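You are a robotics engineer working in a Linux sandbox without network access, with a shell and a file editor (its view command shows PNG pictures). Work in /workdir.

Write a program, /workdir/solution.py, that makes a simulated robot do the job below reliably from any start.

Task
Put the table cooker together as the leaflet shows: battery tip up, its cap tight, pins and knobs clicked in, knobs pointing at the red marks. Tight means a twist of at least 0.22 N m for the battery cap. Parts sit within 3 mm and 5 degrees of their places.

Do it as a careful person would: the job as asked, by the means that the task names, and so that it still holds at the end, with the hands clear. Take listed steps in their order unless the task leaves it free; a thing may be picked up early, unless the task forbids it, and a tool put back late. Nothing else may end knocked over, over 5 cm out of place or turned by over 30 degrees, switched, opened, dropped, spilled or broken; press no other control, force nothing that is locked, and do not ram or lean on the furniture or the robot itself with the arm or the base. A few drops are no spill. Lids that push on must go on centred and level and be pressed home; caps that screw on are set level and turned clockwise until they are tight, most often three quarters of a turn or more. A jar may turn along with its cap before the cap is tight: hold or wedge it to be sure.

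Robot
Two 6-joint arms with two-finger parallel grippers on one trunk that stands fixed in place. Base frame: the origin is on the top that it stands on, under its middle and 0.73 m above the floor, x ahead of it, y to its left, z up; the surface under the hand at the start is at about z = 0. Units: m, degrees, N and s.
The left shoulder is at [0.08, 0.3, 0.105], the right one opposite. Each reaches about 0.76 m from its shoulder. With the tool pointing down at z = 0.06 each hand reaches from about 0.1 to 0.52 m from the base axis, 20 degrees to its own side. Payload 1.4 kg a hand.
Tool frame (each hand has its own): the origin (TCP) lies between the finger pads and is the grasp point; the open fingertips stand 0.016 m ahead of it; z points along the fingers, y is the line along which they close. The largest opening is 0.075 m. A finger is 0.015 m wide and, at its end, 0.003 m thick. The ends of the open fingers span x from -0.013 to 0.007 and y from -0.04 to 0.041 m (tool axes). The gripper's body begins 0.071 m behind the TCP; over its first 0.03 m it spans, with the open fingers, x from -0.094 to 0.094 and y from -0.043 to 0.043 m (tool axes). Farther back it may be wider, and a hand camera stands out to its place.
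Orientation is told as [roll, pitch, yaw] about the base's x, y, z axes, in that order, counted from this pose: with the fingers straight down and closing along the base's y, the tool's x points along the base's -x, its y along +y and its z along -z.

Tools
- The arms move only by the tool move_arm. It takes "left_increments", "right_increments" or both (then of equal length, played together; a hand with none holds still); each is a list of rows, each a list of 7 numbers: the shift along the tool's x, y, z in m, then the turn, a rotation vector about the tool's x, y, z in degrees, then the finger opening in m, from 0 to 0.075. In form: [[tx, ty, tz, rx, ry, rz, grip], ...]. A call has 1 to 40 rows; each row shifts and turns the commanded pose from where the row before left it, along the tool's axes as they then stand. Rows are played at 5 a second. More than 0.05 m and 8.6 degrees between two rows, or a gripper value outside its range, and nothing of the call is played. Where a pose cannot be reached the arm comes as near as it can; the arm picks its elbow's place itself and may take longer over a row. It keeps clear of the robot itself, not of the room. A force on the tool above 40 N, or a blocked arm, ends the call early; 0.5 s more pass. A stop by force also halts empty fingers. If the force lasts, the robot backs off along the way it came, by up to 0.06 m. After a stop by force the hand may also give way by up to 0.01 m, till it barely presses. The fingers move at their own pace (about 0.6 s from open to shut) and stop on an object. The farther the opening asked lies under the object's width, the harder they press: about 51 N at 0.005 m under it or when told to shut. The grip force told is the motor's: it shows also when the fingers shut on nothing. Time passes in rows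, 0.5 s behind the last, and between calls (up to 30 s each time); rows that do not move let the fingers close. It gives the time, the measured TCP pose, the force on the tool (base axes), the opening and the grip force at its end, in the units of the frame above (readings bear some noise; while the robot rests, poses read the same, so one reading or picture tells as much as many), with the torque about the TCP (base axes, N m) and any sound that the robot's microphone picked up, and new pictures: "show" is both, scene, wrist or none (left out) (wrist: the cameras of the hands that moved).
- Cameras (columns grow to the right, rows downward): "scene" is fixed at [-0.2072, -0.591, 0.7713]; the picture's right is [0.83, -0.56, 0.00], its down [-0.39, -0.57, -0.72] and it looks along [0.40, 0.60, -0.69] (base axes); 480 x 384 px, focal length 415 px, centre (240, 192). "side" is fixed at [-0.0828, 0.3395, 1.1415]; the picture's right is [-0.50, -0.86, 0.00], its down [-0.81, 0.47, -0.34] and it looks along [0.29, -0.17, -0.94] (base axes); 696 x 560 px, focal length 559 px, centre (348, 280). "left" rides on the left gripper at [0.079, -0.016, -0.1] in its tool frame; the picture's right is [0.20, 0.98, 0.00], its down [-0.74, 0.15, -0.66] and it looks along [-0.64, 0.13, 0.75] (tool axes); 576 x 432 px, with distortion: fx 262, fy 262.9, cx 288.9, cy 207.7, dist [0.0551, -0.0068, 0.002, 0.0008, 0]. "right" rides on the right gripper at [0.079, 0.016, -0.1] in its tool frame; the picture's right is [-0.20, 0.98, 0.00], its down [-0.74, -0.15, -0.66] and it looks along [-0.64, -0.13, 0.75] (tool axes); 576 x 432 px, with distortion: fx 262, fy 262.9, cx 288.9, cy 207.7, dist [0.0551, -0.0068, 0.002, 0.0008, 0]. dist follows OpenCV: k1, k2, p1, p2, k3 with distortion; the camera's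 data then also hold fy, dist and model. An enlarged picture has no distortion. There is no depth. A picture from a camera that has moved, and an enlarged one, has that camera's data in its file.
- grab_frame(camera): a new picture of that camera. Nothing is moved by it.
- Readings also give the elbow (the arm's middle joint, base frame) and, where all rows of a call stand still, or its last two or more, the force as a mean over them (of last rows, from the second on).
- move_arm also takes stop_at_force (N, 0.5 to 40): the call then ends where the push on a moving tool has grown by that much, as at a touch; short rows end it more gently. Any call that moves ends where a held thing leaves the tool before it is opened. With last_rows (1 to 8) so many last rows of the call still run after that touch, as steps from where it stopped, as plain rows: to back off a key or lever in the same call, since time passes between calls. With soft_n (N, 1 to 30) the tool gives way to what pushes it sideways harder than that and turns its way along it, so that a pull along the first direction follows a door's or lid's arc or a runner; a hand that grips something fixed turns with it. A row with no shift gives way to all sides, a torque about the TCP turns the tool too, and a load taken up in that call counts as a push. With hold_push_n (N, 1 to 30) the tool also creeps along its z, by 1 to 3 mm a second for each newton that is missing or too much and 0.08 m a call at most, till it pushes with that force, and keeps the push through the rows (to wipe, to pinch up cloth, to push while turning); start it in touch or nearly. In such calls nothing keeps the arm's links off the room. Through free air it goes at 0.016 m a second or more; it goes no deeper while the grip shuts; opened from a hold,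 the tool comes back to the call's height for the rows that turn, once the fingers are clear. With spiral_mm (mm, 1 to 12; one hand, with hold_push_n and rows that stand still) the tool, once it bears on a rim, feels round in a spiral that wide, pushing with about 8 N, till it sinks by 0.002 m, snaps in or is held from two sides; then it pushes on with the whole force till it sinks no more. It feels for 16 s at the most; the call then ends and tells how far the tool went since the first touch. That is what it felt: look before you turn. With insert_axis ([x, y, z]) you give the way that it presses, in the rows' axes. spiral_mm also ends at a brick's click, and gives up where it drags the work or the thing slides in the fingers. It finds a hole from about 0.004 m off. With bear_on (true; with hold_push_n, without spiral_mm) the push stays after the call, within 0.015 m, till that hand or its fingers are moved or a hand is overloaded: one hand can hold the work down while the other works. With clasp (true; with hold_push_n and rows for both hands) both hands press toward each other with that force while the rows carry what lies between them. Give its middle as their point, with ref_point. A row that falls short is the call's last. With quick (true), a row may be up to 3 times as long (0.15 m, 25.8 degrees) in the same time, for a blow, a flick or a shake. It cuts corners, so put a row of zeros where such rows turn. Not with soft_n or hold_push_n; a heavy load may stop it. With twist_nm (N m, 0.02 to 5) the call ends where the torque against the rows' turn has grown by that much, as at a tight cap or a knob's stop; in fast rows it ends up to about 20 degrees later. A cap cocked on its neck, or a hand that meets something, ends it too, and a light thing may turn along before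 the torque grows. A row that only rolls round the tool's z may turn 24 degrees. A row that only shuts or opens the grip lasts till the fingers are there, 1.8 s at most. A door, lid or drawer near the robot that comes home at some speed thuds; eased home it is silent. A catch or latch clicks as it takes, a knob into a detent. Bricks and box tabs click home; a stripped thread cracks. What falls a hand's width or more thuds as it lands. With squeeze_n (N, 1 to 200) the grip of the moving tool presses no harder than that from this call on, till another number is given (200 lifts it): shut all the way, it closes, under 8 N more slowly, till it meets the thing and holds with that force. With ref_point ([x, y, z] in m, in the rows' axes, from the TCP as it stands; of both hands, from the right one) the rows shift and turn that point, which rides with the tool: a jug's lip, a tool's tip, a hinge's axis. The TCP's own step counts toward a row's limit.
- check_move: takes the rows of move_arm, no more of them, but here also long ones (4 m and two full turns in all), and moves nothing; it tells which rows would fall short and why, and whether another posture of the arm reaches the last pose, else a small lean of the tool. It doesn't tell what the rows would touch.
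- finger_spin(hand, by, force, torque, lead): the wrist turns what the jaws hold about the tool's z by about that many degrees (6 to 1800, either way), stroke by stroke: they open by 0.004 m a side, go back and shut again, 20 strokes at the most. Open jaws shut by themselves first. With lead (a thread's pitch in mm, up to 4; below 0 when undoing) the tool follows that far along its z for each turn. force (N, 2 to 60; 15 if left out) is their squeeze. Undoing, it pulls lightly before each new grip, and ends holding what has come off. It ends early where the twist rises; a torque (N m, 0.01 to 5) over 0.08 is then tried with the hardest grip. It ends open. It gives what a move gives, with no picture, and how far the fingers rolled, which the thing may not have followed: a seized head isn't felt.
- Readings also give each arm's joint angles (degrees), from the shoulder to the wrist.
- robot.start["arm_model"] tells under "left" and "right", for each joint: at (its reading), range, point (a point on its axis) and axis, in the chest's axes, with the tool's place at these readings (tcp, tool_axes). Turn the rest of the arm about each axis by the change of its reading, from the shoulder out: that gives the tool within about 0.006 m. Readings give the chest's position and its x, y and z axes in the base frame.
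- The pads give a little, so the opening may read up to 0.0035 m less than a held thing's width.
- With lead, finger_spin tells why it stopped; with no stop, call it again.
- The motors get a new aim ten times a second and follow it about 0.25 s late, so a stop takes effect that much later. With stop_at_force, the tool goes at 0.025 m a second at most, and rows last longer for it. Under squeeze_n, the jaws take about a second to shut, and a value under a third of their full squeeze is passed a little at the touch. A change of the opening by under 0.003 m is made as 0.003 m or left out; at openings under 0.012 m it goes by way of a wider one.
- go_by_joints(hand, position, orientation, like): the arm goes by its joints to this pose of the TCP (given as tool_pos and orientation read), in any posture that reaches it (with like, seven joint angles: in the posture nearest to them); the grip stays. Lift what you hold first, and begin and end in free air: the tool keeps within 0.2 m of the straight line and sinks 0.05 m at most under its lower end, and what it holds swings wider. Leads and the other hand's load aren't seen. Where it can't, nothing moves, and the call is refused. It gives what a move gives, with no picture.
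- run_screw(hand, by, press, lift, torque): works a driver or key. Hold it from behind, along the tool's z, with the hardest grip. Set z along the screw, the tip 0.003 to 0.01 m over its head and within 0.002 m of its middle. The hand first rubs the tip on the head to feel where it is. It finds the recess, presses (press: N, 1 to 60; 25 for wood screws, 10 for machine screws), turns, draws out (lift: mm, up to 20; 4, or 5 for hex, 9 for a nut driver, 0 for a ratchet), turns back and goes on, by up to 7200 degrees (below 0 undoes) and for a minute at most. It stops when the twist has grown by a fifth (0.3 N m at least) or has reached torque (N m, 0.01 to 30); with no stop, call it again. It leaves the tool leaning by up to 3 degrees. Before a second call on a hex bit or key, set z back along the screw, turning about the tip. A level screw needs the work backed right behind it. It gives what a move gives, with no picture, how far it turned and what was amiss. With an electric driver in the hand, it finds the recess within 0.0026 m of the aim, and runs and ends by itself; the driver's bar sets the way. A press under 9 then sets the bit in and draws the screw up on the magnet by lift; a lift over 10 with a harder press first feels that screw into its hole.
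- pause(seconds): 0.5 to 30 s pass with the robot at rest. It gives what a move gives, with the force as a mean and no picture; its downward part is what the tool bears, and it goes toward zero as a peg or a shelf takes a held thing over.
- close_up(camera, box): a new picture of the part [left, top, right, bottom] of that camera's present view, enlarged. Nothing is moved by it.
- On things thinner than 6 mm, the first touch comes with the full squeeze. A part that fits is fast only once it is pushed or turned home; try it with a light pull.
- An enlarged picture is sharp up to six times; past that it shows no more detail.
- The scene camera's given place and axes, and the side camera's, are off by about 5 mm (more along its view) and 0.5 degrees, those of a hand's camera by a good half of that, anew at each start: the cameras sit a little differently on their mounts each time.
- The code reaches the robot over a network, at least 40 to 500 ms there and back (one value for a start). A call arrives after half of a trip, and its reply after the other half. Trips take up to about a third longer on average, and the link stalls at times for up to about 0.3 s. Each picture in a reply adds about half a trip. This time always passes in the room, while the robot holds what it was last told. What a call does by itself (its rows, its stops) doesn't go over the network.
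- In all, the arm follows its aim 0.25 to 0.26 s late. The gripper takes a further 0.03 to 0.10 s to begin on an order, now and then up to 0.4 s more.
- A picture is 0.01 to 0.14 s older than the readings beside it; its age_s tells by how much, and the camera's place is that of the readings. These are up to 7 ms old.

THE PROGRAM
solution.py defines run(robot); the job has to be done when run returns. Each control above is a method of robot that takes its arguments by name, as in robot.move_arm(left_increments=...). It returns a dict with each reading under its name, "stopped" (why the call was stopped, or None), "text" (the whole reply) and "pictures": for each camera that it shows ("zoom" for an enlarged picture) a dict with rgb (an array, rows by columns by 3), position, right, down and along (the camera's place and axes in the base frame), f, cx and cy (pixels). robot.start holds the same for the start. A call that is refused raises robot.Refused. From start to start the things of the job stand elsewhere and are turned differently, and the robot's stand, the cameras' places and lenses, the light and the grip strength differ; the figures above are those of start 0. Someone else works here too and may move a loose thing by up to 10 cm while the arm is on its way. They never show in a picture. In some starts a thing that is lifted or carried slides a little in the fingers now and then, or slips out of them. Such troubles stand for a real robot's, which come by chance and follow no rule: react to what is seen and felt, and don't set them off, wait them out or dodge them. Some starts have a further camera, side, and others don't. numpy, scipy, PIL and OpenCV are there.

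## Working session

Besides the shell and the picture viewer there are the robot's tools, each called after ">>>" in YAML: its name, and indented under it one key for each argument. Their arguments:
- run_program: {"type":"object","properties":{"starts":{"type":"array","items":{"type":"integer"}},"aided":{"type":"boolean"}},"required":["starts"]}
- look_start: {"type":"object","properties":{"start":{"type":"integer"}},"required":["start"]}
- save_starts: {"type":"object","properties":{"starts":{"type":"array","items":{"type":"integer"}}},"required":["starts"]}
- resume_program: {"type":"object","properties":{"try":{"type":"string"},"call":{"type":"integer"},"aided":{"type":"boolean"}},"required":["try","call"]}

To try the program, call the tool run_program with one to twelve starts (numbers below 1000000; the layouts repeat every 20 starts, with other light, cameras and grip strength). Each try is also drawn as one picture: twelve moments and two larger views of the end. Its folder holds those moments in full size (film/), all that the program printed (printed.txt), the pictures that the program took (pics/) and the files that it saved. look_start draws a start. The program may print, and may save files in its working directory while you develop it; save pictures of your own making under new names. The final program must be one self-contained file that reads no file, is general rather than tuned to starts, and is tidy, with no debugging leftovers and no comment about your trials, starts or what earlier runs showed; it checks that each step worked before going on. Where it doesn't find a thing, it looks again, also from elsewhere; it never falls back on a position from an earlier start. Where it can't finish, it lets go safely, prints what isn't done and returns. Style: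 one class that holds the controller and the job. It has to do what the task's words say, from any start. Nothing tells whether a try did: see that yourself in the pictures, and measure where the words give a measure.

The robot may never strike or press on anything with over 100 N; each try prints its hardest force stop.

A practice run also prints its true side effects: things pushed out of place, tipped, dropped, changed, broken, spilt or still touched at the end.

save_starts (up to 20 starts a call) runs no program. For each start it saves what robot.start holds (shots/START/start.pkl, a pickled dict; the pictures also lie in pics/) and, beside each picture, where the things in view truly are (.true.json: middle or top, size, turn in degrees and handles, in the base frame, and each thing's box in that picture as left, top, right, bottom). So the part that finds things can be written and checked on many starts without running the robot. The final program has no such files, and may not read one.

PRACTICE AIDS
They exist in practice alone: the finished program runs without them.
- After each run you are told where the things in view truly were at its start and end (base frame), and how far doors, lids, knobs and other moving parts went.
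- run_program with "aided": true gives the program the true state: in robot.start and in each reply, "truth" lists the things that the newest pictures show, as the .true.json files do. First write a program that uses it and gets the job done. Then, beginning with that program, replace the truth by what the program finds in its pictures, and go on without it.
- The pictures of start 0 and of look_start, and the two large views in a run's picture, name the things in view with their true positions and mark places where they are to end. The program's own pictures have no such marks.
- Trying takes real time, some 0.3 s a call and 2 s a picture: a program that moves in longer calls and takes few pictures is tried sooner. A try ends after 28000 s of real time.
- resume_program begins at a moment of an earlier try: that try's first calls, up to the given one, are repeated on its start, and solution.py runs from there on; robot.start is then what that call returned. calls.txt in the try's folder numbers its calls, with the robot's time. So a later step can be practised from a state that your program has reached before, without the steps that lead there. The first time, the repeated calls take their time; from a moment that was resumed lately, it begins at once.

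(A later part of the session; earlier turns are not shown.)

```bash
cd /workdir/dev; cat src/9a_plan.py src/9b_handle.py
```

```text
    # ------------------------------------------------------------ planning

    def site(self, part, T, role, grasps=None):
        """A place where a part is picked up ('source'), put down ('stage') or put in ('seat')."""
        low = apply(T, SKINS[part.kind][:, :3])[:, 2].min()
        rise = FITS[part.kind][0] * MM + .025 if role == 'seat' or low > 2 * MM else .04
        poses, grasps = symmetries(part.kind, T), grasps or GRASPS[part.kind]
        if role == 'stage' and len(poses) > 4:
            poses = poses[::3]
        tools = poses @ np.array([grasp.T for grasp in grasps])[:, None]
        costs = np.full((2, *tools.shape[:2]), np.inf)
        for arm, cost in zip(self.arms, costs):
            room = np.min([self.postures(arm, U)[1] for U in (tools, shift(z=rise) @ tools, raised(tools, rise))], 0)
            sight = (tools @ arm.mount)[..., :3, 3] - apply(T, middle_of(part.kind))
            steepness = np.arcsin(sight[..., 2] / norm(sight, axis=-1))
            cost[:] = (np.maximum(1.6 - room / (10 * DEG), 0) ** 2 + 4 * (1 + tools[..., 2, 2]) ** 2
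                       + np.maximum(2 - steepness / (22 * DEG), 0) ** 2 * (2 if role == 'seat' else .5)
                       + np.array([grasp.cost for grasp in grasps])[:, None] / 2)
            upright_only = part.kind == 'cap' and role == 'seat' and len(grasps) > 1
            cost[(room < 2.5 * DEG) | (tools[..., 2, 2] > (-.999 if upright_only else -.4))] = np.inf
        return Record(part=part, T=T, role=role, rise=rise, poses=poses, grasps=grasps, tools=tools, costs=costs,
                      checked=np.zeros(costs.shape, bool))

    def check_site(self, site, a, g):
        """Add the cost of near misses to the best unchecked ways for one arm and grasp; tells if any was due."""
        costs, checked = site.costs[a, g], site.checked[a, g]
        if checked[costs.argmin()] or costs.min() == np.inf:
            return False
        due = [k for k in np.argsort(costs) if not checked[k] and costs[k] < np.inf][:6]
        tools = raised(site.tools[g, due][:, None], np.array([0, .3, .65, 1]) * site.rise)
        opening = site.grasps[g].opening if site.role == 'source' else site.grasps[g].release
        costs[due] += self.crowding(self.arms[a], tools, opening, site.part)
        checked[due] = True
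        return True

    def crowding(self, arm, tools, opening, part):
        """For rows of tool poses, a cost for how near hand and arm come to anything but the part."""
        other, fingers = self.other(arm), 2 * len(FINGER_BALLS)
        reading, other.reading = other.reading, other.park - other.zero
        gap, height = self.gaps(arm, inverse(arm.root, tools.reshape(-1, 4, 4))[0], opening, skip=[part])
        other.reading = reading
        tips, rest, low, high = [values.reshape(len(tools), -1).min(1) for values in (
            gap[:, :fingers], gap[:, fingers:], height[:, :fingers], height[:, fingers:])]
        rest = np.minimum(rest, high)
        cost = np.maximum(1 - tips / .008, 0) ** 2 * 2 + np.maximum(1 - rest / .025, 0) ** 2 * 3
        return np.where((tips > 0) & (rest > 2 * MM) & (low > -.5 * MM), cost, np.inf)

    def stages(self, part, grasps=None):
        """Free places to put a part down on its way."""
        if part.kind == 'pot rest':
            free = [T for T in (*(self.rack.T @ RACK_SLOTS), *(self.cooker.T @ other.seat for other in self.parts
                                                                if other.kind == part.kind and other is not part))
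                    if all(norm((T - thing.T)[:3, 3]) > .015 for thing in self.things())]
            return [self.site(part, T, 'seat', grasps) for T in free]
        spots, radius = grid((.1, .56), (-.34, .66), .03, 5 * MM).reshape(-1, 3), max(LOOKS[part.kind][1] / 2, .02)
        room = np.minimum(self.room_at(spots, [part]), ball_gap(np.c_[spots, 0 * spots[:, 0]], POLE)) - radius
        spots = spots[room > .018][np.argsort(-np.minimum(room[room > .018], .05), kind='stable')]
        poses = [T for T in lying_poses(part.kind) if part.kind not in PINS or abs(T[2, 2]) < .1]
        poses = poses[::5] if part.kind in KNOBS else poses[::2]
        spots = spots[self.random.permutation(len(spots))[:600 // len(poses)]]
        return [self.site(part, shift(*spot[:2]) @ T, 'stage', grasps) for spot in spots for T in poses]

    def cheapest(self, chains, limit=np.inf):
        """The cheapest chain of sites with, for each of its legs, the arm and the grasp; checked as far as needed."""
        def legs(chain):
            return [first.costs.min(2) + second.costs.min(2) for first, second in zip(chain, chain[1:])]

        totals = np.array([sum(leg.min() for leg in legs(chain)) for chain in chains] + [limit])
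        for _ in range(2500):
            k = len(chains) - totals[::-1].argmin()
            if k == len(chains):
                return None
            ways = [np.unravel_index(leg.argmin(), leg.shape) for leg in legs(chains[k])]
            total = sum(leg.min() for leg in legs(chains[k]))
            if total <= totals[k] and not any(self.check_site(site, *way) for j, way in enumerate(ways)
                                              for site in chains[k][j:j + 2]):
                (a, g), (source, target) = ways[0], chains[k][:2]
                ends = [site.costs[a, g].argmin() for site in (source, target)]
                return Record(cost=total, arm=self.arms[a], grasp=source.grasps[g], source=source,
                              target=target, take=source.poses[ends[0]], put=target.poses[ends[1]],
                              final=len(chains[k]) == 2)
            totals[k] = total
        return None

    def plan(self, part):
        """The next move of a part, or of its twin: to its seat, or to a place from which that is easier."""
        twins = [twin for twin in self.parts if twin.kind == part.kind and not twin.done and twin.T is not None]
        twins = [twin for twin in twins if norm((twin.T - self.cooker.T @ part.seat)[:2, 3]) < .025] or twins
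        chains = [(self.site(twin, twin.T, 'source'), self.site(twin, self.cooker.T @ part.seat, 'seat'))
                  for twin in twins]
        direct = self.cheapest(chains)
        if direct and direct.cost < DETOUR + 1:
            return direct
        source, seat = chains[0] if part.kind != 'pot rest' else chains[-1]
        return self.cheapest([(source, stage, seat) for stage in self.stages(source.part)],
                             direct.cost - DETOUR if direct else np.inf) or direct

    def plan_held(self, arm, to_seat):
        """A move for the part in the hand as it really sits there: to its seat, or else to any free place."""
        part, grasps = arm.part, [Record(**{**vars(arm.grasp), 'T': inv(arm.hold)})]
        costs = np.array([[[0 if holder is arm else np.inf]] for holder in self.arms])
        hand = Record(part=part, grasps=grasps, poses=[None], costs=costs, checked=costs >= 0)
        move = to_seat and self.cheapest([(hand, self.site(part, self.cooker.T @ part.seat, 'seat', grasps))])
        if not move:
            move = self.cheapest([(hand, stage) for stage in self.stages(part, grasps)])
            if not move:
                raise RuntimeError(f'there is no place to put the {part.name} down')
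            move.final = False
        return move


    # ------------------------------------------------------------ measuring at close range

    def zoom(self, arm, kind, T, margin):
        """An enlarged view of a thing and its surroundings."""
        around = margin * np.vstack([np.eye(3), -np.eye(3)])
        return self.picture(arm, (apply(T, SKINS[kind][:, :3])[:, None] + around).reshape(-1, 3))

    def sight_part(self, arm, part, T, reach):
        """Where a loose part that should be near T is; None if it is not there."""
        doubt = None
        if part.kind == 'pot rest' and T[2, 2] > .99:
            # A standing rest shows only its edge, so its distance is taken from what it stands in.
            T, doubt = self.sight_seat(arm, part.T, part.kind), spread(.4, 2)
        view = self.zoom(arm, part.kind, T, reach)
        found = self.match(view, part.kind, look_alikes(part.kind, T), reach, self.scenery(arm, [part]), doubt)
        return found.T if found.score > RECOGNISED else None

    def sight_load(self, arm):
        """Measure how the part sits in the fingers, where it may have swung or slid."""
        kind, pads = arm.part.kind, shift(z=.012)
        view = self.zoom(arm, kind, self.tool(arm) @ arm.hold, .01)
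        tool, hand = self.tool(arm), self.scenery(arm, [arm.part])[-1:]
        doubt = (spread(.4, (3, 6, 1.5), inv(arm.anchor) @ pads)
                 + spread((0, 0, 1.2), 0, pose((tool @ arm.anchor)[:3, :3].T)))
        found = self.match(view, kind, [tool @ arm.anchor], .008, hand, doubt)
        if found.score < .72:
            swings = [turn(0, a * DEG) @ turn(1, b * DEG) for a in (-8, 0, 8) for b in range(-24, 25, 8)]
            again = self.match(view, kind, tool @ pads @ np.array(swings) @ inv(pads) @ arm.anchor, .015, hand, doubt)
            found = again if again.merit > found.merit + .06 else found
        if found.score < RECOGNISED:
            raise RuntimeError(f'the {kind} is not in the hand as it should be')
        if apart(kind, tool @ arm.anchor, found.T, 2 * MM, 4 * DEG):
            arm.anchor = inv(tool) @ found.T
            found = fit(view, SHAPES[kind], found.T, found.T, doubt, hand, (2, 1.5, 1.3))
        arm.hold = inv(tool) @ found.T

    def sight_seat(self, arm, seat, kind):
        """Where a seat is, as this camera sees the cooker or the rack and what is already on it."""
        def together(things):
            return [s for thing in things for s in moved(SHAPES[thing.kind], inv(base.T) @ thing.T)]

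        if kind == 'pot rest' and seat[2, 3] < .03:
            base = self.rack
            built = hosts = [base] + [part for part in self.things() if part.kind == kind and part.T[2, 2] > .99
                                      and norm((part.T - base.T)[:3, 3]) < 2 * RACK_PITCH]
        else:
            # Pan, guard and rests have play, so the last word goes to what holds the part.
            base = self.cooker
            built = [base] + [part for part in self.parts if part.done and part.kind != 'battery']
            hosts = [thing for thing in built
                     if (thing.kind == 'wind guard' if kind == 'pot rest' else thing.kind not in LOOSE)]
        view = self.zoom(arm, kind, seat, max(.075 - np.ptp(SKINS[kind][:, 0]) / 2, .015))
        solids, scenery, frame = together(built), self.scenery(arm, built), inv(base.T) @ seat
        starts = [T for _, T in slide(view, solids, base.T, .07 * view.f[0], scenery, count=2)]
        rough = max((fit(view, solids, T, base.T, spread(6, .8, frame), scenery, (7, 5, 3, 2, 1.3))
                     for T in starts), key=lambda f: f.score, default=None)
        if not rough or rough.score < .35:
            raise RuntimeError(f'the seat of the {kind} is not to be seen')
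        scenery.append((together(without(built, hosts)), rough.T))
        doubt = spread((1, 1, .4), (.15, .15, .7), frame)
        return fit(view, together(hosts), rough.T, rough.T, doubt, scenery, (4, 3, 2, 1.3, 1)).T @ frame

    # ------------------------------------------------------------ picking up

    def pick(self, move):
        """Take a part as planned; tells whether it is in the hand."""
        arm, part, grasp, rise = move.arm, move.source.part, move.grasp, move.source.rise
        within = inv(part.T) @ move.take
        arm.grip = grasp.opening
        self.travel(arm, inverse(arm.root, raised(move.take @ grasp.T, rise))[0], 4)
        seen = self.sight_part(arm, part, part.T, .022)
        if self.has_moved(part, part.T, seen):
            return False
        self.settle(arm, raised(seen @ within @ grasp.T, .65 * rise), 2 * MM, 2)
        error = self.settle(arm, raised(seen @ within @ grasp.T, 2 * MM), 2.5 * MM, 2)
        earlier, seen = seen, self.sight_part(arm, part, seen, .008)
        if self.has_moved(part, earlier, seen) or norm(error[:3]) > 5 * MM:
            self.withdraw(arm, rise)
            return False
        self.settle(arm, seen @ within @ grasp.T, .8 * MM, 3)
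        hold = inv(self.tool(arm)) @ seen @ within
        self.set_grip(arm, 0)
        if not -4 * MM < self.opening(arm) - grasp.width < 2 * MM:
            self.set_grip(arm, grasp.opening)
            self.withdraw(arm, rise)
            return False
        arm.part, arm.grasp = part, grasp
        arm.hold = arm.anchor = shift(y=-(hold @ grasp.T)[1, 3]) @ hold
        self.withdraw(arm, rise)
        self.sight_load(arm)
        return True

    def has_moved(self, part, expected, seen):
        """Whether a part is gone from where it was expected, which is then noted."""
        if seen is not None and not apart(part.kind, expected, seen, .014, 8 * DEG):
            return False
        part.T = None if seen is None else laid_down(part.kind, seen)
        return True

    def withdraw(self, arm, rise):
        """Lift the held part straight up, or draw the open fingers off it."""
        tool = self.tool(arm)
        self.ease(arm, shift(z=rise) @ tool if arm.part else raised(tool, rise), speed=.04, rows=2)

    # ------------------------------------------------------------ putting down and putting in

    def put(self, move):
        """Bring the held part to its planned place and let go of it there."""
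        arm, part = move.arm, move.arm.part
        for _ in range(3):
            if apart(part.kind, inv(move.grasp.T), arm.hold, 5 * MM, 6 * DEG):
                move = self.plan_held(arm, move.final)
            self.travel(arm, inverse(arm.root, shift(z=move.target.rise) @ move.put @ inv(arm.hold))[0], 4)
            self.sight_load(arm)
            if not apart(part.kind, inv(move.grasp.T), arm.hold, 5 * MM, 6 * DEG):
                break
        if move.target.role == 'stage':
            self.set_down(arm, move.put)
        else:
            self.insert(arm, move.put)
        part.T = move.put
        if part.kind == 'cap' and move.target.role == 'seat':
            self.tighten(arm)
        else:
            self.let_go(arm)
        self.withdraw(arm, move.target.rise)
        if move.target.role == 'seat':
            self.check_seat(arm, part, move.final)

    def height(self, arm, place):
        """How far the held part is above a place."""
        return (self.tool(arm) @ arm.hold - place)[2, 3]

    def lower(self, arm, place, height, **options):
        """Aim the held part at a height above a place; tells how high it stays."""
        self.ease(arm, shift(z=height) @ place @ inv(arm.hold), **options)
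        return self.height(arm, place)

    def set_down(self, arm, place):
        """Lower the held part until the table bears it."""
        self.settle(arm, shift(z=.012) @ place @ inv(arm.hold), 1.5 * MM, 2)
        for height in np.arange(6, -20, -4) * MM:
            if self.lower(arm, place, height, rows=5) > height + 2.5 * MM:
                return

    def relax(self, arm):
        """Take the strain off the hand."""
        self.move(arm, interpolate(arm.aim, arm.reading + arm.sag, .01, 3 * DEG))

    def let_go(self, arm):
        self.relax(arm)
        self.set_grip(arm, arm.grasp.release)
        arm.part = None

    def insert(self, arm, seat):
        """Line the held part up over its seat and ease it home."""
        kind = arm.part.kind
        engage, push = FITS[kind][0] * MM, FITS[kind][1]
        seen = self.sight_seat(arm, seat, kind)
        self.lower(arm, seen, engage + .018, speed=.05, rows=2)
        self.settle(arm, shift(z=engage + 8 * MM) @ seen @ inv(arm.hold), 2 * MM, 3)
        for _ in range(3):
            self.sight_load(arm)
            seen = self.sight_seat(arm, seat, kind)
            self.settle(arm, shift(z=engage + 3 * MM) @ seen @ inv(arm.hold), .5 * MM)
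            height = self.feed(arm, seen, engage, push)
            if push and height < engage - .5 * MM:
                height = self.press(arm, seen, push)
            if height < 2.5 * MM and norm((self.tool(arm) @ arm.hold - seen)[:2, 3]) < 3.5 * MM:
                return
            if abs(height - engage) < 6 * MM:
                self.touch_up(arm, engage - height)
            self.settle(arm, shift(z=engage + 8 * MM) @ seen @ inv(arm.hold), 2 * MM, 1)
        raise RuntimeError(f'the {kind} does not go in')

    def touch_up(self, arm, rise):
        """Slide the held part's estimate along the line of sight to the height that was felt."""
        ray = (arm.hold - arm.mount)[:3, 3]
        arm.hold = arm.anchor = pose(p=ray * rise / (self.tool(arm)[2, :3] @ ray)) @ arm.hold

    def feed(self, arm, seat, engage, push):
        """Ease the held part down, feeling round where it is held up; tells how high it stays."""
        height, felt = engage + 3 * MM, False
        for _ in range(10):
            aim = max(height - (8 * MM if height > engage - 4 * MM else .015), -3 * MM)
            before, height = height, self.lower(arm, seat, aim, speed=.012)
            stalled = before - height < .5 * MM or height - aim > 4 * MM
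            if height < 1.2 * MM or stalled and (felt or push and height < engage - .5 * MM):
                break
            if stalled:
                height, felt = self.feel_round(arm, seat, height), True
        return height

    def feel_round(self, arm, seat, height):
        """Bear lightly on the rim and go round in widening rings until the part sinks."""
        angles = np.arange(14) * 2 * np.pi / 13
        for radius in np.array([1.5, 3, 4.5]) * MM:
            ring = shift(radius * np.cos(angles), radius * np.sin(angles), height - 3 * MM) @ seat @ inv(arm.hold)
            self.shake_along(arm, ring, np.full(len(ring), 2.6))
            if self.height(arm, seat) < height - 1.2 * MM:
                break
        return self.height(arm, seat)

    def bear(self, arm, force, torque=0.):
        """Lead the joints so that the held part pushes straight down and twists clockwise."""
        lever = (self.tool(arm) @ arm.hold - self.tool(arm))[:3, 3]
        wrench = np.r_[-force * Z, np.cross(lever, -force * Z) - torque * Z]
        aim = arm.reading + arm.sag + wrench @ jacobian(arm.root, self.joints(arm)) / STIFFNESS
        self.move(arm, np.vstack([interpolate(arm.aim, aim, .008, 2.5 * DEG)[1:], aim]))

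    def press(self, arm, seat, push):
        """Push the held part down, harder and harder, until it clicks; tells how high it stays."""
        for force in np.arange(8, push + 1, 5):
            self.bear(arm, force)
            if 'click' in str(self.reply.get('heard')):
                break
        self.relax(arm)
        return self.height(arm, seat)

    def tighten(self, arm):
        """Screw the cap down."""
        self.relax(arm)
        for _ in range(2):
            reply = self.call('finger_spin', hand=arm.side, by=720, force=15, torque=.3, lead=2)
            break
        arm.aim, arm.grip, arm.part = arm.reading, self.opening(arm), None

    def check_seat(self, arm, part, final):
        """Measure a part that was put in; it is done if it sits right."""
        seat = self.sight_seat(arm, part.T, part.kind)
        view = self.zoom(arm, part.kind, seat, .012)
        drift = seat @ inv(part.T)
        scenery = [(S, drift @ T) for S, T in self.scenery(arm, [part])[:-1]] + self.scenery(arm)[-1:]
        doubt = spread((.4, .4, 2) if part.kind == 'pot rest' else 2, 3)
        found = self.match(view, part.kind, [seat], .008, scenery, doubt)
        error = offset(seat, found.T)
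        if found.score < RECOGNISED:
            part.T = None
        elif apart(part.kind, seat, found.T, 2.5 * MM, 4 * DEG):
            part.T = nudge(part.T, error)
        else:
            part.T, part.done = nudge(part.T, error * [1, 1, 0, 0, 0, 1] * (part.kind in LOOSE)), final
        return Record(error=error * np.repeat([1e3, 1 / DEG], 3), score=found.score)

    # ------------------------------------------------------------ the job

    def recover(self):
        """After a mishap: note what was lost, get clear, and put down what is still held."""
        for arm in self.arms:
            if arm.part and self.opening(arm) < max(arm.grasp.width - 4 * MM, .8 * MM):
                arm.part.T = arm.part = None
            if not self.parked(arm):
                with suppress(RuntimeError):
                    self.relax(arm)
                    self.withdraw(arm, .03)
            if arm.part:
                self.put(self.plan_held(arm, False))

    def advance(self, part):
        """Take a part one move nearer to its seat."""
        if part.T is None:
            self.search(np.ones(CELLS.shape[:2]), [part])
        move = self.plan(part) if part.T is not None else None
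        if move is None:
            return False
        twin = move.source.part
        twin.T, part.T, move.source.part = part.T, twin.T, part
        if self.pick(move):
            self.put(move)
        return True

    def fit_part(self, part):
        """Get one part to its seat, trying again where something goes amiss."""
        for _ in range(5):
            try:
                if part.done or not self.advance(part):
                    return
            except RuntimeError:
                self.recover()
```

```bash
cd /workdir/dev; cat src/8_search.py src/4_vision.py dev_run.py cfg.json
```

```text
    # ------------------------------------------------------------ finding the things

    def open_table(self, view, screened=True):
        """Mask of the pixels in which nothing that is known hides the table."""
        pixels = grid((1.5, view.size[0]), (1.5, view.size[1]), 3)[..., :2]
        points = on_level(view, pixels, 3 * MM).reshape(-1, 3)
        free = apply(inv(self.room.T), points)[:, 0] > (-TABLE_DEPTH if self.room.screens else -.74)
        free[free] = self.visible(view.arm, view.reading + view.arm.zero, points[free], screened=screened)
        free = cv2.erode(free.reshape(pixels.shape[:2]).T.astype(np.uint8), np.ones((3, 3)))
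        return cv2.resize(free, view.size, interpolation=cv2.INTER_NEAREST)

    def add_to_chart(self, view):
        """Enter a wide view in the chart of the table; tells how sharply it shows each cell, and which are wood."""
        rays = CELLS - view.T[:3, 3]
        pixels = project(view, rays @ view.T[:3, :3])
        shown = inside(view, pixels, 4) & (sample(self.open_table(view, False), pixels) > 0)
        sharpness = shown * -rays[..., 2] / norm(rays, axis=2) ** 3 * .3 ** 2
        wood, blue = colour_at(view, pixels) == 0, sample(shades(view)[..., 2], pixels) - view.wood[2]
        self.chart += sharpness[..., None] ** 2 * np.stack([np.ones_like(blue), wood, blue], -1)
        return sharpness, wood

    def redraw_chart(self):
        """Chart all wide views anew; tells which cells are still worth a look."""
        self.chart[:], interest = 0, 1
        for view in self.wide_views:
            view.T = forward(view.arm.root, view.reading + view.arm.zero) @ view.arm.mount
            sharpness, wood = self.add_to_chart(view)
            interest = interest * np.exp(-3 * sharpness * cv2.erode(wood.astype(np.uint8), np.ones((3, 3))))
        return interest

    def measure_room(self):
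        """Find the walls and the leaflets in the chart."""
        weight = self.chart[..., 0] + 1e-9
        corner = find_corner(self.chart[..., 2] / weight, weight > 1e-4)
        if corner is not None:
            paper = np.where(weight > 1e-4, 1 - self.chart[..., 1] / weight, .8)
            self.room.T, self.room.screens = corner, WALLS + find_leaflets(paper, corner, self.cooker.T)

    def measure_clutter(self):
        """For each cell, the distance to what stands on the table and is no part of the job."""
        self.redraw_chart()
        self.measure_room()
        self.room.solids = self.room.screens or self.room.solids
        weight, wood, _ = np.moveaxis(self.chart, -1, 0)
        strange, cells = (weight > .01) & (wood < .15 * weight), CELLS.reshape(-1, 3)
        for solids, T in [(self.room.solids, self.room.T)] + [(SHAPES[t.kind], t.T) for t in self.things()]:
            strange &= (distance(solids, apply(inv(T), cells)) > .022).reshape(strange.shape)
        strange &= CELLS[..., 0] > self.room.T[0, 3] - TABLE_DEPTH
        strange = cv2.morphologyEx(strange.astype(np.uint8), cv2.MORPH_OPEN, np.ones((4, 4)))
        self.clutter = (np.minimum(cv2.distanceTransform(1 - strange, cv2.DIST_L2, 5), 99) - 1) * 5 * MM

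    def missing(self):
        return [part for part in self.parts if part.T is None]

    def survey(self):
        """Find the walls, the rack, all parts and what else stands about."""
        interest = self.redraw_chart()
        self.measure_room()
        self.search(interest + .02, self.parts)
        self.measure_clutter()
        self.wide_views, self.headroom = [], .075

    def search(self, interest, wanted):
        """Go from view to view, the most promising first, until the wanted parts are found."""
        arm, self.examined = self.left if self.parked(self.right) else self.right, []
        for _ in range(36):
            if self.room.screens and all(part.T is not None for part in wanted):
                return
            x, y, _ = np.moveaxis(CELLS @ self.room.T[:3, :3] - self.room.T[:3, 3] @ self.room.T[:3, :3], -1, 0)
            worth = interest / (1 + (norm(CELLS - self.cooker.T[:3, 3], axis=2) / .6) ** 8)
            worth *= (x < 0) & (y < 0) & (x > -TABLE_DEPTH) if self.room.screens else 1
            arm, q = self.best_view(worth, arm)
            self.travel(arm, q, 4)
            view = self.wide_view(arm)
            sharpness, wood = self.add_to_chart(view)
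            if self.clutter is None:
                self.measure_room()
            self.name_blobs(view)
            interest = interest * np.exp(-np.where(wood, 3, .8) * np.minimum(sharpness, 1))

    def best_view(self, worth, busy):
        """The arm and posture that show the most of the cells that are worth a look."""
        cells = CELLS.reshape(-1, 3)
        cells = cells[self.random.choice(len(cells), 1500, p=worth.ravel() / worth.sum())] + 2 * MM * Z
        cells = cells[in_sight([(SHAPES[t.kind], t.T) for t in self.things()] + [(BASE_PLATES, np.eye(4))]
                               + [(self.room.screens, self.room.T)], cells, 9 * Z)][:250]
        options = []
        for arm in self.arms:
            for q, eye in zip(*self.viewpoints(arm, cells, .2, .45, 45, 25)):
                rays = cells - eye[:3, 3]
                gain = self.visible(arm, q, cells) @ np.minimum(-rays[:, 2] ** 3 / norm(rays, axis=1) ** 5 * .1, 1)
                options.append((gain * (1 if arm is busy else .6), arm, q))
        return max(options, key=lambda option: option[0])[1:]

    def name_blobs(self, view):
        """Take a closer look at the unknown patches of colour that may be missing parts."""
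        labels, found = np.where(self.open_table(view), colours(view), 0), []
        if self.rack.T is None and (labels == COLOURS.index('brown')).sum() > 300:
            self.find_rack(view)
        for group in (['brass', 'blue'], ['copper', 'red'], ['dark'], ['light'], ['light', 'dark']):
            for blob in blobs(view, np.isin(labels, [COLOURS.index(c) for c in group])):
                blob.kinds = {kind for kind, (colour, width) in LOOKS.items() if colour in group
                              and .7 * width < blob.width < 1.3 * width + 7 * MM and blob.length < 1.5 * width + .06}
                found.append(blob)
        for blob in sorted(found, key=lambda blob: -blob.bare):
            wanted = blob.kinds & {part.kind for part in self.missing()}
            earlier = [seen_in is view for place, kinds, seen_in in self.examined
                       if wanted <= kinds and norm(place - blob.centre) < .3 * blob.width + 8 * MM]
            if wanted and not any(earlier) and len(earlier) < 3:
                box = blob.centre + (.6 * blob.length + .015) * np.vstack([np.eye(3), -np.eye(3)])
                found = self.identify(self.picture(view.arm, box), blob.centre, blob.kinds)
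                self.examined.append((blob.centre, set(LOOKS) if found else blob.kinds, view))
                if found:
                    self.note(found.kind, laid_down(found.kind, found.T), found.merit)

    def note(self, kind, T, merit):
        """Enter a find; of two finds in one place the better one stands."""
        for part in self.things([self.cooker, self.rack]):
            pairs = (kind, T, part.kind, part.T), (part.kind, part.T, kind, T)
            if any(distance(SHAPES[a], apply(inv(A) @ B, middle_of(b)[None]))[0] < -MM for a, A, b, B in pairs) or (
                    part.kind == kind and norm((part.T - T)[:3, 3]) < .02):
                if part.done or part.merit > merit:
                    return
                part.T = None
        for part in [part for part in self.missing() if part.kind == kind][:1]:
            part.T, part.merit = T, merit

    def find_rack(self, view):
        rough = self.find_large(view, FULL_RACK, .5)
        if rough.score > .3:
            starts = rough.T @ shift(np.arange(-1, 2) * RACK_PITCH)
            close = self.picture(view.arm, np.vstack([corners(FULL_RACK, T) for T in starts]))
            found = max((fit(close, FULL_RACK, T, upright(T), spread((9, 9, 2), (.7, .7, 4)), self.scenery(view.arm),
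                             (7, 5, 3, 2, 1.3, 1)) for T in starts), key=lambda f: f.score)
            ends = apply(found.T, [(x, 0, .06) for x in 2.3 * RACK_PITCH * np.array([-1, 1])])
            if found.score > .62 and self.visible(view.arm, self.joints(view.arm), ends).all():
                self.rack.T = upright(found.T)
                for T in self.rack.T @ RACK_SLOTS:
                    self.note('pot rest', T, 1)

    def identify(self, view, centre, kinds):
        """Which of the kinds of part lies at the centre, and how."""
        pixel, finds = project(view, apply(inv(view.T), centre)), []
        for kind in sorted(kinds):
            middles = apply(poses := lying_poses(kind), middle_of(kind)[None])[:, 0]
            guesses = [pose(p=on_level(view, pixel, middle[2]) - middle) @ T for T, middle in zip(poses, middles)]
            finds.append(self.match(view, kind, guesses, .1 * LOOKS[kind][1] + .012, self.scenery(view.arm), trust=0))
        best = max(finds, key=lambda found: found.merit)
        whole = inside(view, project(view, apply(inv(view.T) @ best.T, SKINS[best.kind][:, :3]))).mean()
        return best if best.merit > (.6 if best.kind in PINS else .52) and whole > .75 else None

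    def match(self, view, kind, guesses, reach, scenery, doubt=None, trust=.6):
        """The best fit of a part within reach of the guessed poses; by default it rests at their height."""
        solids, middle, eye = SHAPES[kind], middle_of(kind), view.T[:3, 3]
        pixels = reach * view.f[0] / norm(apply(guesses[0], middle) - eye)
        starts = [(score, T, guess) for guess in guesses
                  for score, T in slide(view, solids, guess, pixels, scenery, count=1 + (len(guesses) < 3))]
        best = Record(kind=kind, T=guesses[0], score=0, merit=0)
        for _, T, guess in sorted(starts, key=lambda start: -start[0])[:4]:
            old, ray = apply(guess, middle), apply(T, middle) - eye
            if doubt is None:
                T = pose(p=eye + ray * (old - eye)[2] / ray[2] - old) @ guess
                slack = spread((10, 10, 2.5), (.7, .7, 15), inv(T) @ pose(p=apply(T, middle)))
                slack += spread(0, (3, 3, 0), pose(p=middle)) * (kind in PINS)
                found = fit(view, solids, T, T, slack, scenery, (7, 5, 3, 2, 1.5, 1.3))
            else:
                found = fit(view, solids, pose(p=eye + ray - old) @ guess, guess, doubt, scenery, (7, 5, 3, 2, 1.5, 1.3))
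            found.kind, found.T = kind, unturned(kind, found.T, guess)
            found.merit = found.score * np.sqrt(max(likeness(view, solids, found.T, scenery), trust))
            best = max(best, found, key=lambda f: f.merit)
        return best

# ---------------------------------------------------------------- pictures

def told_pose(picture):
    u, _, v = np.linalg.svd(np.c_[picture['right'], picture['down'], picture['along']])
    return pose(u @ v, picture['position'])


def make_view(picture, T, wood=None):
    """A picture with its lens and the camera's pose T."""
    tones = np.log(picture['rgb'].astype(np.float32) + 20)
    return Record(rgb=picture['rgb'], tones=tones, T=T, size=np.array(tones.shape[1::-1]),
                  f=np.array([picture['f'], picture.get('fy') or picture['f']]),
                  centre=np.array([picture['cx'], picture['cy']]), dist=picture.get('dist'),
                  blurred={}, wood=wood, labels=None)


def project(view, points):
    """Pixels of points in the camera's frame."""
    depth = np.maximum(points[..., 2], .4 * norm(points[..., :2], axis=-1) + 1e-6)
    x, y = points[..., 0] / depth, points[..., 1] / depth
    if view.dist is not None:
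        k1, k2, p1, p2, k3 = view.dist
        r = x * x + y * y
        gain = 1 + np.minimum(r, 3) * (k1 + np.minimum(r, 3) * (k2 + np.minimum(r, 3) * k3))
        x, y = x * gain + 2 * p1 * x * y + p2 * (r + 2 * x * x), y * gain + p1 * (r + 2 * y * y) + 2 * p2 * x * y
    return view.centre + view.f * np.stack([x, y], -1)


def unproject(view, pixels):
    """Rays through pixels, in the camera's frame."""
    rays = np.ones(np.shape(pixels)[:-1] + (3,))
    rays[..., :2] = (pixels - view.centre) / view.f
    for _ in range(6):
        rays[..., :2] += .9 * (pixels - project(view, rays)) / view.f
    return rays


def inside(view, pixels, border=0):
    return ((pixels > border) & (pixels < view.size - border)).all(-1)


def sample(image, pixels):
    grid = np.atleast_3d(pixels).reshape(-1, pixels.shape[-2], 2).astype(np.float32) - .5
    values = cv2.remap(image, grid[..., 0], grid[..., 1], cv2.INTER_LINEAR, borderMode=cv2.BORDER_REPLICATE)
    return values.reshape(pixels.shape[:-1] + image.shape[2:])


def on_level(view, pixels, z):
    """Where the rays through pixels meet the level z."""
    rays = unproject(view, pixels) @ view.T[:3, :3].T
    return view.T[:3, 3] + rays * (z - view.T[2, 3]) / np.minimum(rays[..., 2:], -1e-3)


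def smoothed(view, sigma):
    if sigma not in view.blurred:
        view.blurred[sigma] = cv2.GaussianBlur(view.tones, (0, 0), sigma)
    return view.blurred[sigma]


def model_edges(view, solids, T, scenery, spacing, border=4):
    """Pixels, normals, edge numbers and pose derivatives of the edges that show of solids at T."""
    eye, to_camera = apply(inv(T), view.T[:3, 3]), inv(view.T) @ T
    step = spacing * max(box_distance(*bounds(solids), eye), .08) / view.f[0]
    P, tangents, numbers = outline(solids, eye, step)
    keep = inside(view, project(view, apply(to_camera, P)), border)
    keep[keep] = in_sight([(solids, T), *scenery], apply(T, P[keep]), view.T[:3, 3])
    P, tangents, seen = P[keep], tangents[keep], apply(to_camera, P[keep])
    pixels = project(view, seen)
    G = np.stack([project(view, seen + 1e-5 * axis) - pixels for axis in to_camera[:3, :3].T], -1) / 1e-5
    normals = np.einsum('nij,nj->ni', G, tangents)[:, ::-1] * [-1, 1]
    normals /= norm(normals, axis=1)[:, None] + 1e-9
    g = np.einsum('ni,nij->nj', normals, G)
    return Record(pixels=pixels, normals=normals, numbers=numbers[keep], J=np.c_[g, np.cross(P, g)], points=P)


def picture_edges(view, edges, width):
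    """Offsets and strengths of the four likeliest picture edges along each model normal."""
    steps = np.arange(-int(3 * width) - 5, int(3 * width) + 6)
    lines = edges.pixels[:, None] + steps[:, None] * edges.normals[:, None]
    aside = edges.normals[:, None, ::-1] * [1, -1]
    tones = sum(sample(smoothed(view, .7 if width < 3 else 1.2), lines + a * aside) for a in (-1.5, 0, 1.5))
    slope = norm(tones[:, 2:] - tones[:, :-2], axis=2) / 6
    a, b, c = slope[:, :-2], slope[:, 1:-1], slope[:, 2:]
    peak = (b > a) & (b >= c)
    offsets = steps[2:-2] + np.where(peak, .5 * (a - c) / np.minimum(a - 2 * b + c, -1e-9), 0)
    strengths = peak * b * b / (b * b + .025 ** 2)
    best = np.argsort(-strengths * np.exp(-.12 * (offsets / width) ** 2), 1)[:, :4]
    return np.take_along_axis(offsets, best, 1), np.take_along_axis(strengths, best, 1)


def rival_edges(edges, spacing):
    """Offsets along each normal of other model edges that run alongside."""
    near = cKDTree(edges.pixels).query(edges.pixels, min(16, len(edges.pixels)))[1]
    D, n = edges.pixels[near] - edges.pixels[:, None], edges.normals[:, None]
    alongside = ((edges.numbers[near] != edges.numbers[:, None]) & (abs((edges.normals[near] * n).sum(2)) > .9)
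                 & (abs(D[..., 0] * n[..., 1] - D[..., 1] * n[..., 0]) < .6 * spacing))
    offsets = np.where(alongside, (D * n).sum(2), 1e3)
    return np.take_along_axis(offsets, np.argsort(abs(offsets), 1)[:, :3], 1)


def fit(view, solids, T, prior, doubt, scenery=(), widths=(8, 5, 3, 2, 1.3, 1), spacing=6):
    """Move solids from T onto the picture's edges, given a prior pose and its covariance."""
    weight = inv(doubt)
    for width in widths:
        edges = model_edges(view, solids, T, scenery, spacing)
        if len(edges.pixels) < 12:
            return Record(T=T, score=0, doubt=doubt)
        offsets, strengths = picture_edges(view, edges, width)
        rivals, J, step, pull = rival_edges(edges, spacing), edges.J, np.zeros(6), weight @ offset(prior, T)
        for _ in range(8):
            misses = offsets - (J @ step)[:, None]
            own = np.exp(-.5 * (misses / width) ** 2)
            others = np.exp(-.5 * ((misses[..., None] - rivals[:, None]) / width) ** 2).sum(2)
            votes = strengths * own / (own + others + .3)
            total = votes.sum(1) + 1e-12
            weighted = J.T * np.minimum(total, .8) / (2 * width * width)
            step = np.linalg.solve(weighted @ J + weight, weighted @ ((votes * offsets).sum(1) / total) - pull)
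        T = nudge(T, step)
    return Record(T=T, score=(strengths * own).max(1).mean(), doubt=inv(weighted @ J + weight))


def slide(view, solids, T, reach, scenery=(), cell=3, count=1):
    """The best (score, pose) pairs among sideways shifts of up to reach pixels."""
    edges = model_edges(view, solids, T, scenery, 2 * cell, -reach // 2)
    if len(edges.pixels) < 12:
        return []
    small = cv2.resize(smoothed(view, .6 * cell), None, fx=1 / cell, fy=1 / cell, interpolation=cv2.INTER_AREA)
    gx, gy = cv2.Sobel(small, -1, 1, 0) / 8, cv2.Sobel(small, -1, 0, 1) / 8
    xx, yy, xy = (gx * gx).sum(2), (gy * gy).sum(2), (gx * gy).sum(2)
    r = int(reach / cell) + 1
    fields = [np.pad(g / (xx + yy + .02 ** 2), 2 * r + 2) for g in (xx - yy, 2 * xy, .3 * (xx + yy))]
    scores = np.zeros((2 * r + 1, 2 * r + 1), np.float32)
    for (u, v), (a, b) in zip((edges.pixels / cell).astype(int) + r + 2, edges.normals):
        window = np.s_[v:v + 2 * r + 1, u:u + 2 * r + 1]
        scores += fields[0][window] * (a * a - b * b) + fields[1][window] * (2 * a * b) + fields[2][window]
    peaks = np.argwhere(scores == cv2.dilate(scores, np.ones((5, 5))))
    middle, found = edges.pixels.mean(0), []
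    for v, u in sorted(peaks, key=lambda i: -scores[tuple(i)])[:count]:
        rays = unproject(view, np.array([middle, middle + cell * np.array([u - r, v - r])]))
        moved = view.T @ swing(*rays) @ inv(view.T) @ T
        found.append((scores[v, u] / len(edges.pixels), moved))
    return found


from debug import *
import glob,json
class Quit(Exception): pass
class D(Debug):
    FITS=False
    TRACE=('fit_part','pick','put','sight_part','sight_seat','insert','feed','feel_round','press','tighten','check_seat','set_down','search','recover','advance','touch_up')
    def solve_calibration(s,seen):
        r=super().solve_calibration(seen);s.log('CAL',P(s.cooker.T),'rms',np.sqrt((r*r).mean()).round(2),'max',abs(r).max().round(1))
    def match(s,view,kind,*a,**k):
        f=super().match(view,kind,*a,**k)
        if s.clutter is not None: s.log(f'match {kind} v{view.n} merit {f.merit:.2f} score {f.score:.2f}')
        return f
    def traced(s,name,f):
        return super().traced(name,f) if name not in('pick','put') else (lambda m:super(D,s).traced(name,lambda:f(m))())
    def plan(s,part,*a):
        t=time.process_time();m=super().plan(part,*a)
        s.log('PLAN',part.name,'NONE' if m is None else f"{m.arm.side} final={m.final} c{m.cost:.1f} t{np.arccos(-m.grasp.T[2,2])/DEG*np.sign(-m.grasp.T[2,0]):.0f} {P(m.take)} -> {P(m.put)}",f'cpu {time.process_time()-t:.0f}');return m
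    def settle(s,arm,target,*a):
        n=s.n;e=super().settle(arm,target,*a);s.log(f'settle x{s.n-n}',e*UN,'sag',arm.sag/DEG);return e
    def ease(s,arm,target,**k):
        super().ease(arm,target,**k)
        if sys._getframe(1).f_code.co_name=='settle': q=inverse(arm.root,target)[0];s.log('EASE',arm.side,q/DEG,(s.joints(arm)-q)/DEG,arm.sag/DEG,dead_band(q)/DEG,bool(arm.part))
    def lower(s,arm,place,h,**k):
        r=super().lower(arm,place,h,**k);s.log(f'lower {h*1e3:.1f} -> {r*1e3:.1f}',offset(place,s.tool(arm)@arm.hold)*UN,'F',s.reply[arm.side+'_contact_force']);return r
    def sight_load(s,arm):
        h=arm.hold;r=super().sight_load(arm);G=inv(arm.grasp.T)
        s.log('load change',offset(h,arm.hold)*UN,'vs plan (tool)',(arm.hold-G)[:3,3]*1e3,'opening',round(s.opening(arm)*1e3,1));return r
    def set_grip(s,arm,o):
        super().set_grip(arm,o);s.log('grip',round(o*1e3,1),round(s.opening(arm)*1e3,1),s.reply[arm.side+'_gripper_force'])
    def bear(s,arm,*a):
        super().bear(arm,*a);s.log('bear',a,'F',s.reply[arm.side+'_contact_force'],'T',s.reply[arm.side+'_torque'],'at',(s.tool(arm)@arm.hold)[:3,3]*1e3,'lead',(arm.aim-arm.reading)/DEG)
    def call(s,control,**k):
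        if time.time()-s.t0>s.limit: raise Quit('real time limit')
        r=CookerJob.call(s,control,**k);s.n+=1
        if r.get('stopped'): s.log('STOPPED',r['stopped'])
        extra={a:b for a,b in r.items() if not a.startswith(('left_','right_','chest','pictures','text','truth','clock','stopped','left j','right j','taken','stops so','head pan')) and 'times;' not in a}
        if extra and control!='check_move': s.log('EXTRA',extra)
        if control in('finger_spin','go_by_joints'): s.log('SPIN',repr([l for l in r['text'].split('\n') if not l.startswith(('left_','right_','chest'))]),P(s.tool(next(a for a in s.arms if a.side==k['hand']))),s.reply[k['hand']+'_opening'],s.reply[k['hand']+'_torque'],s.reply[k['hand']+'_contact_force'])
        return r
def run(robot):
    cfg=json.load(open('/workdir/dev/cfg.json'));start=int(os.getcwd().split('start')[1].split('_')[0]);cfg={**cfg,**cfg.get(str(start),{})};D.limit=cfg.get('limit',1e9)
    if cfg.get('from'):
        j=load(glob.glob(f'/workdir/runs/{cfg["from"][0]}*start{start}')[0]+f'/ck_{cfg["from"][1]}.pkl',D,robot);j.reply=dict(j.reply,**robot.start)
    else: j=D(robot)
    try:
        if not cfg.get('from'): j.prepare();j.survey();j.checkpoint('survey')
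        for p in j.things(): j.log('FOUND',short(p))
        for e in cfg.get('exp',[]):
            import exper;getattr(exper,e)(j)
        for i in cfg.get('only',range(19)):
            if not j.parts[i].done: j.fit_part(j.parts[i]);j.checkpoint(f'{i:02d}')
    except Exception: j.log(traceback.format_exc());print(traceback.format_exc()[-200:])
    print('done:',[i for i,p in enumerate(j.parts) if p.done]);j.flush()
{"limit":1100,"45":{"only":[13,14]},"48":{"only":[15,16,17,18]},"51":{"only":[1,2]},"52":{"only":[13,14,17]},"53":{"only":[2,1,18]},"54":{"exp":["selfhit","dither"],"only":[17]}}
```

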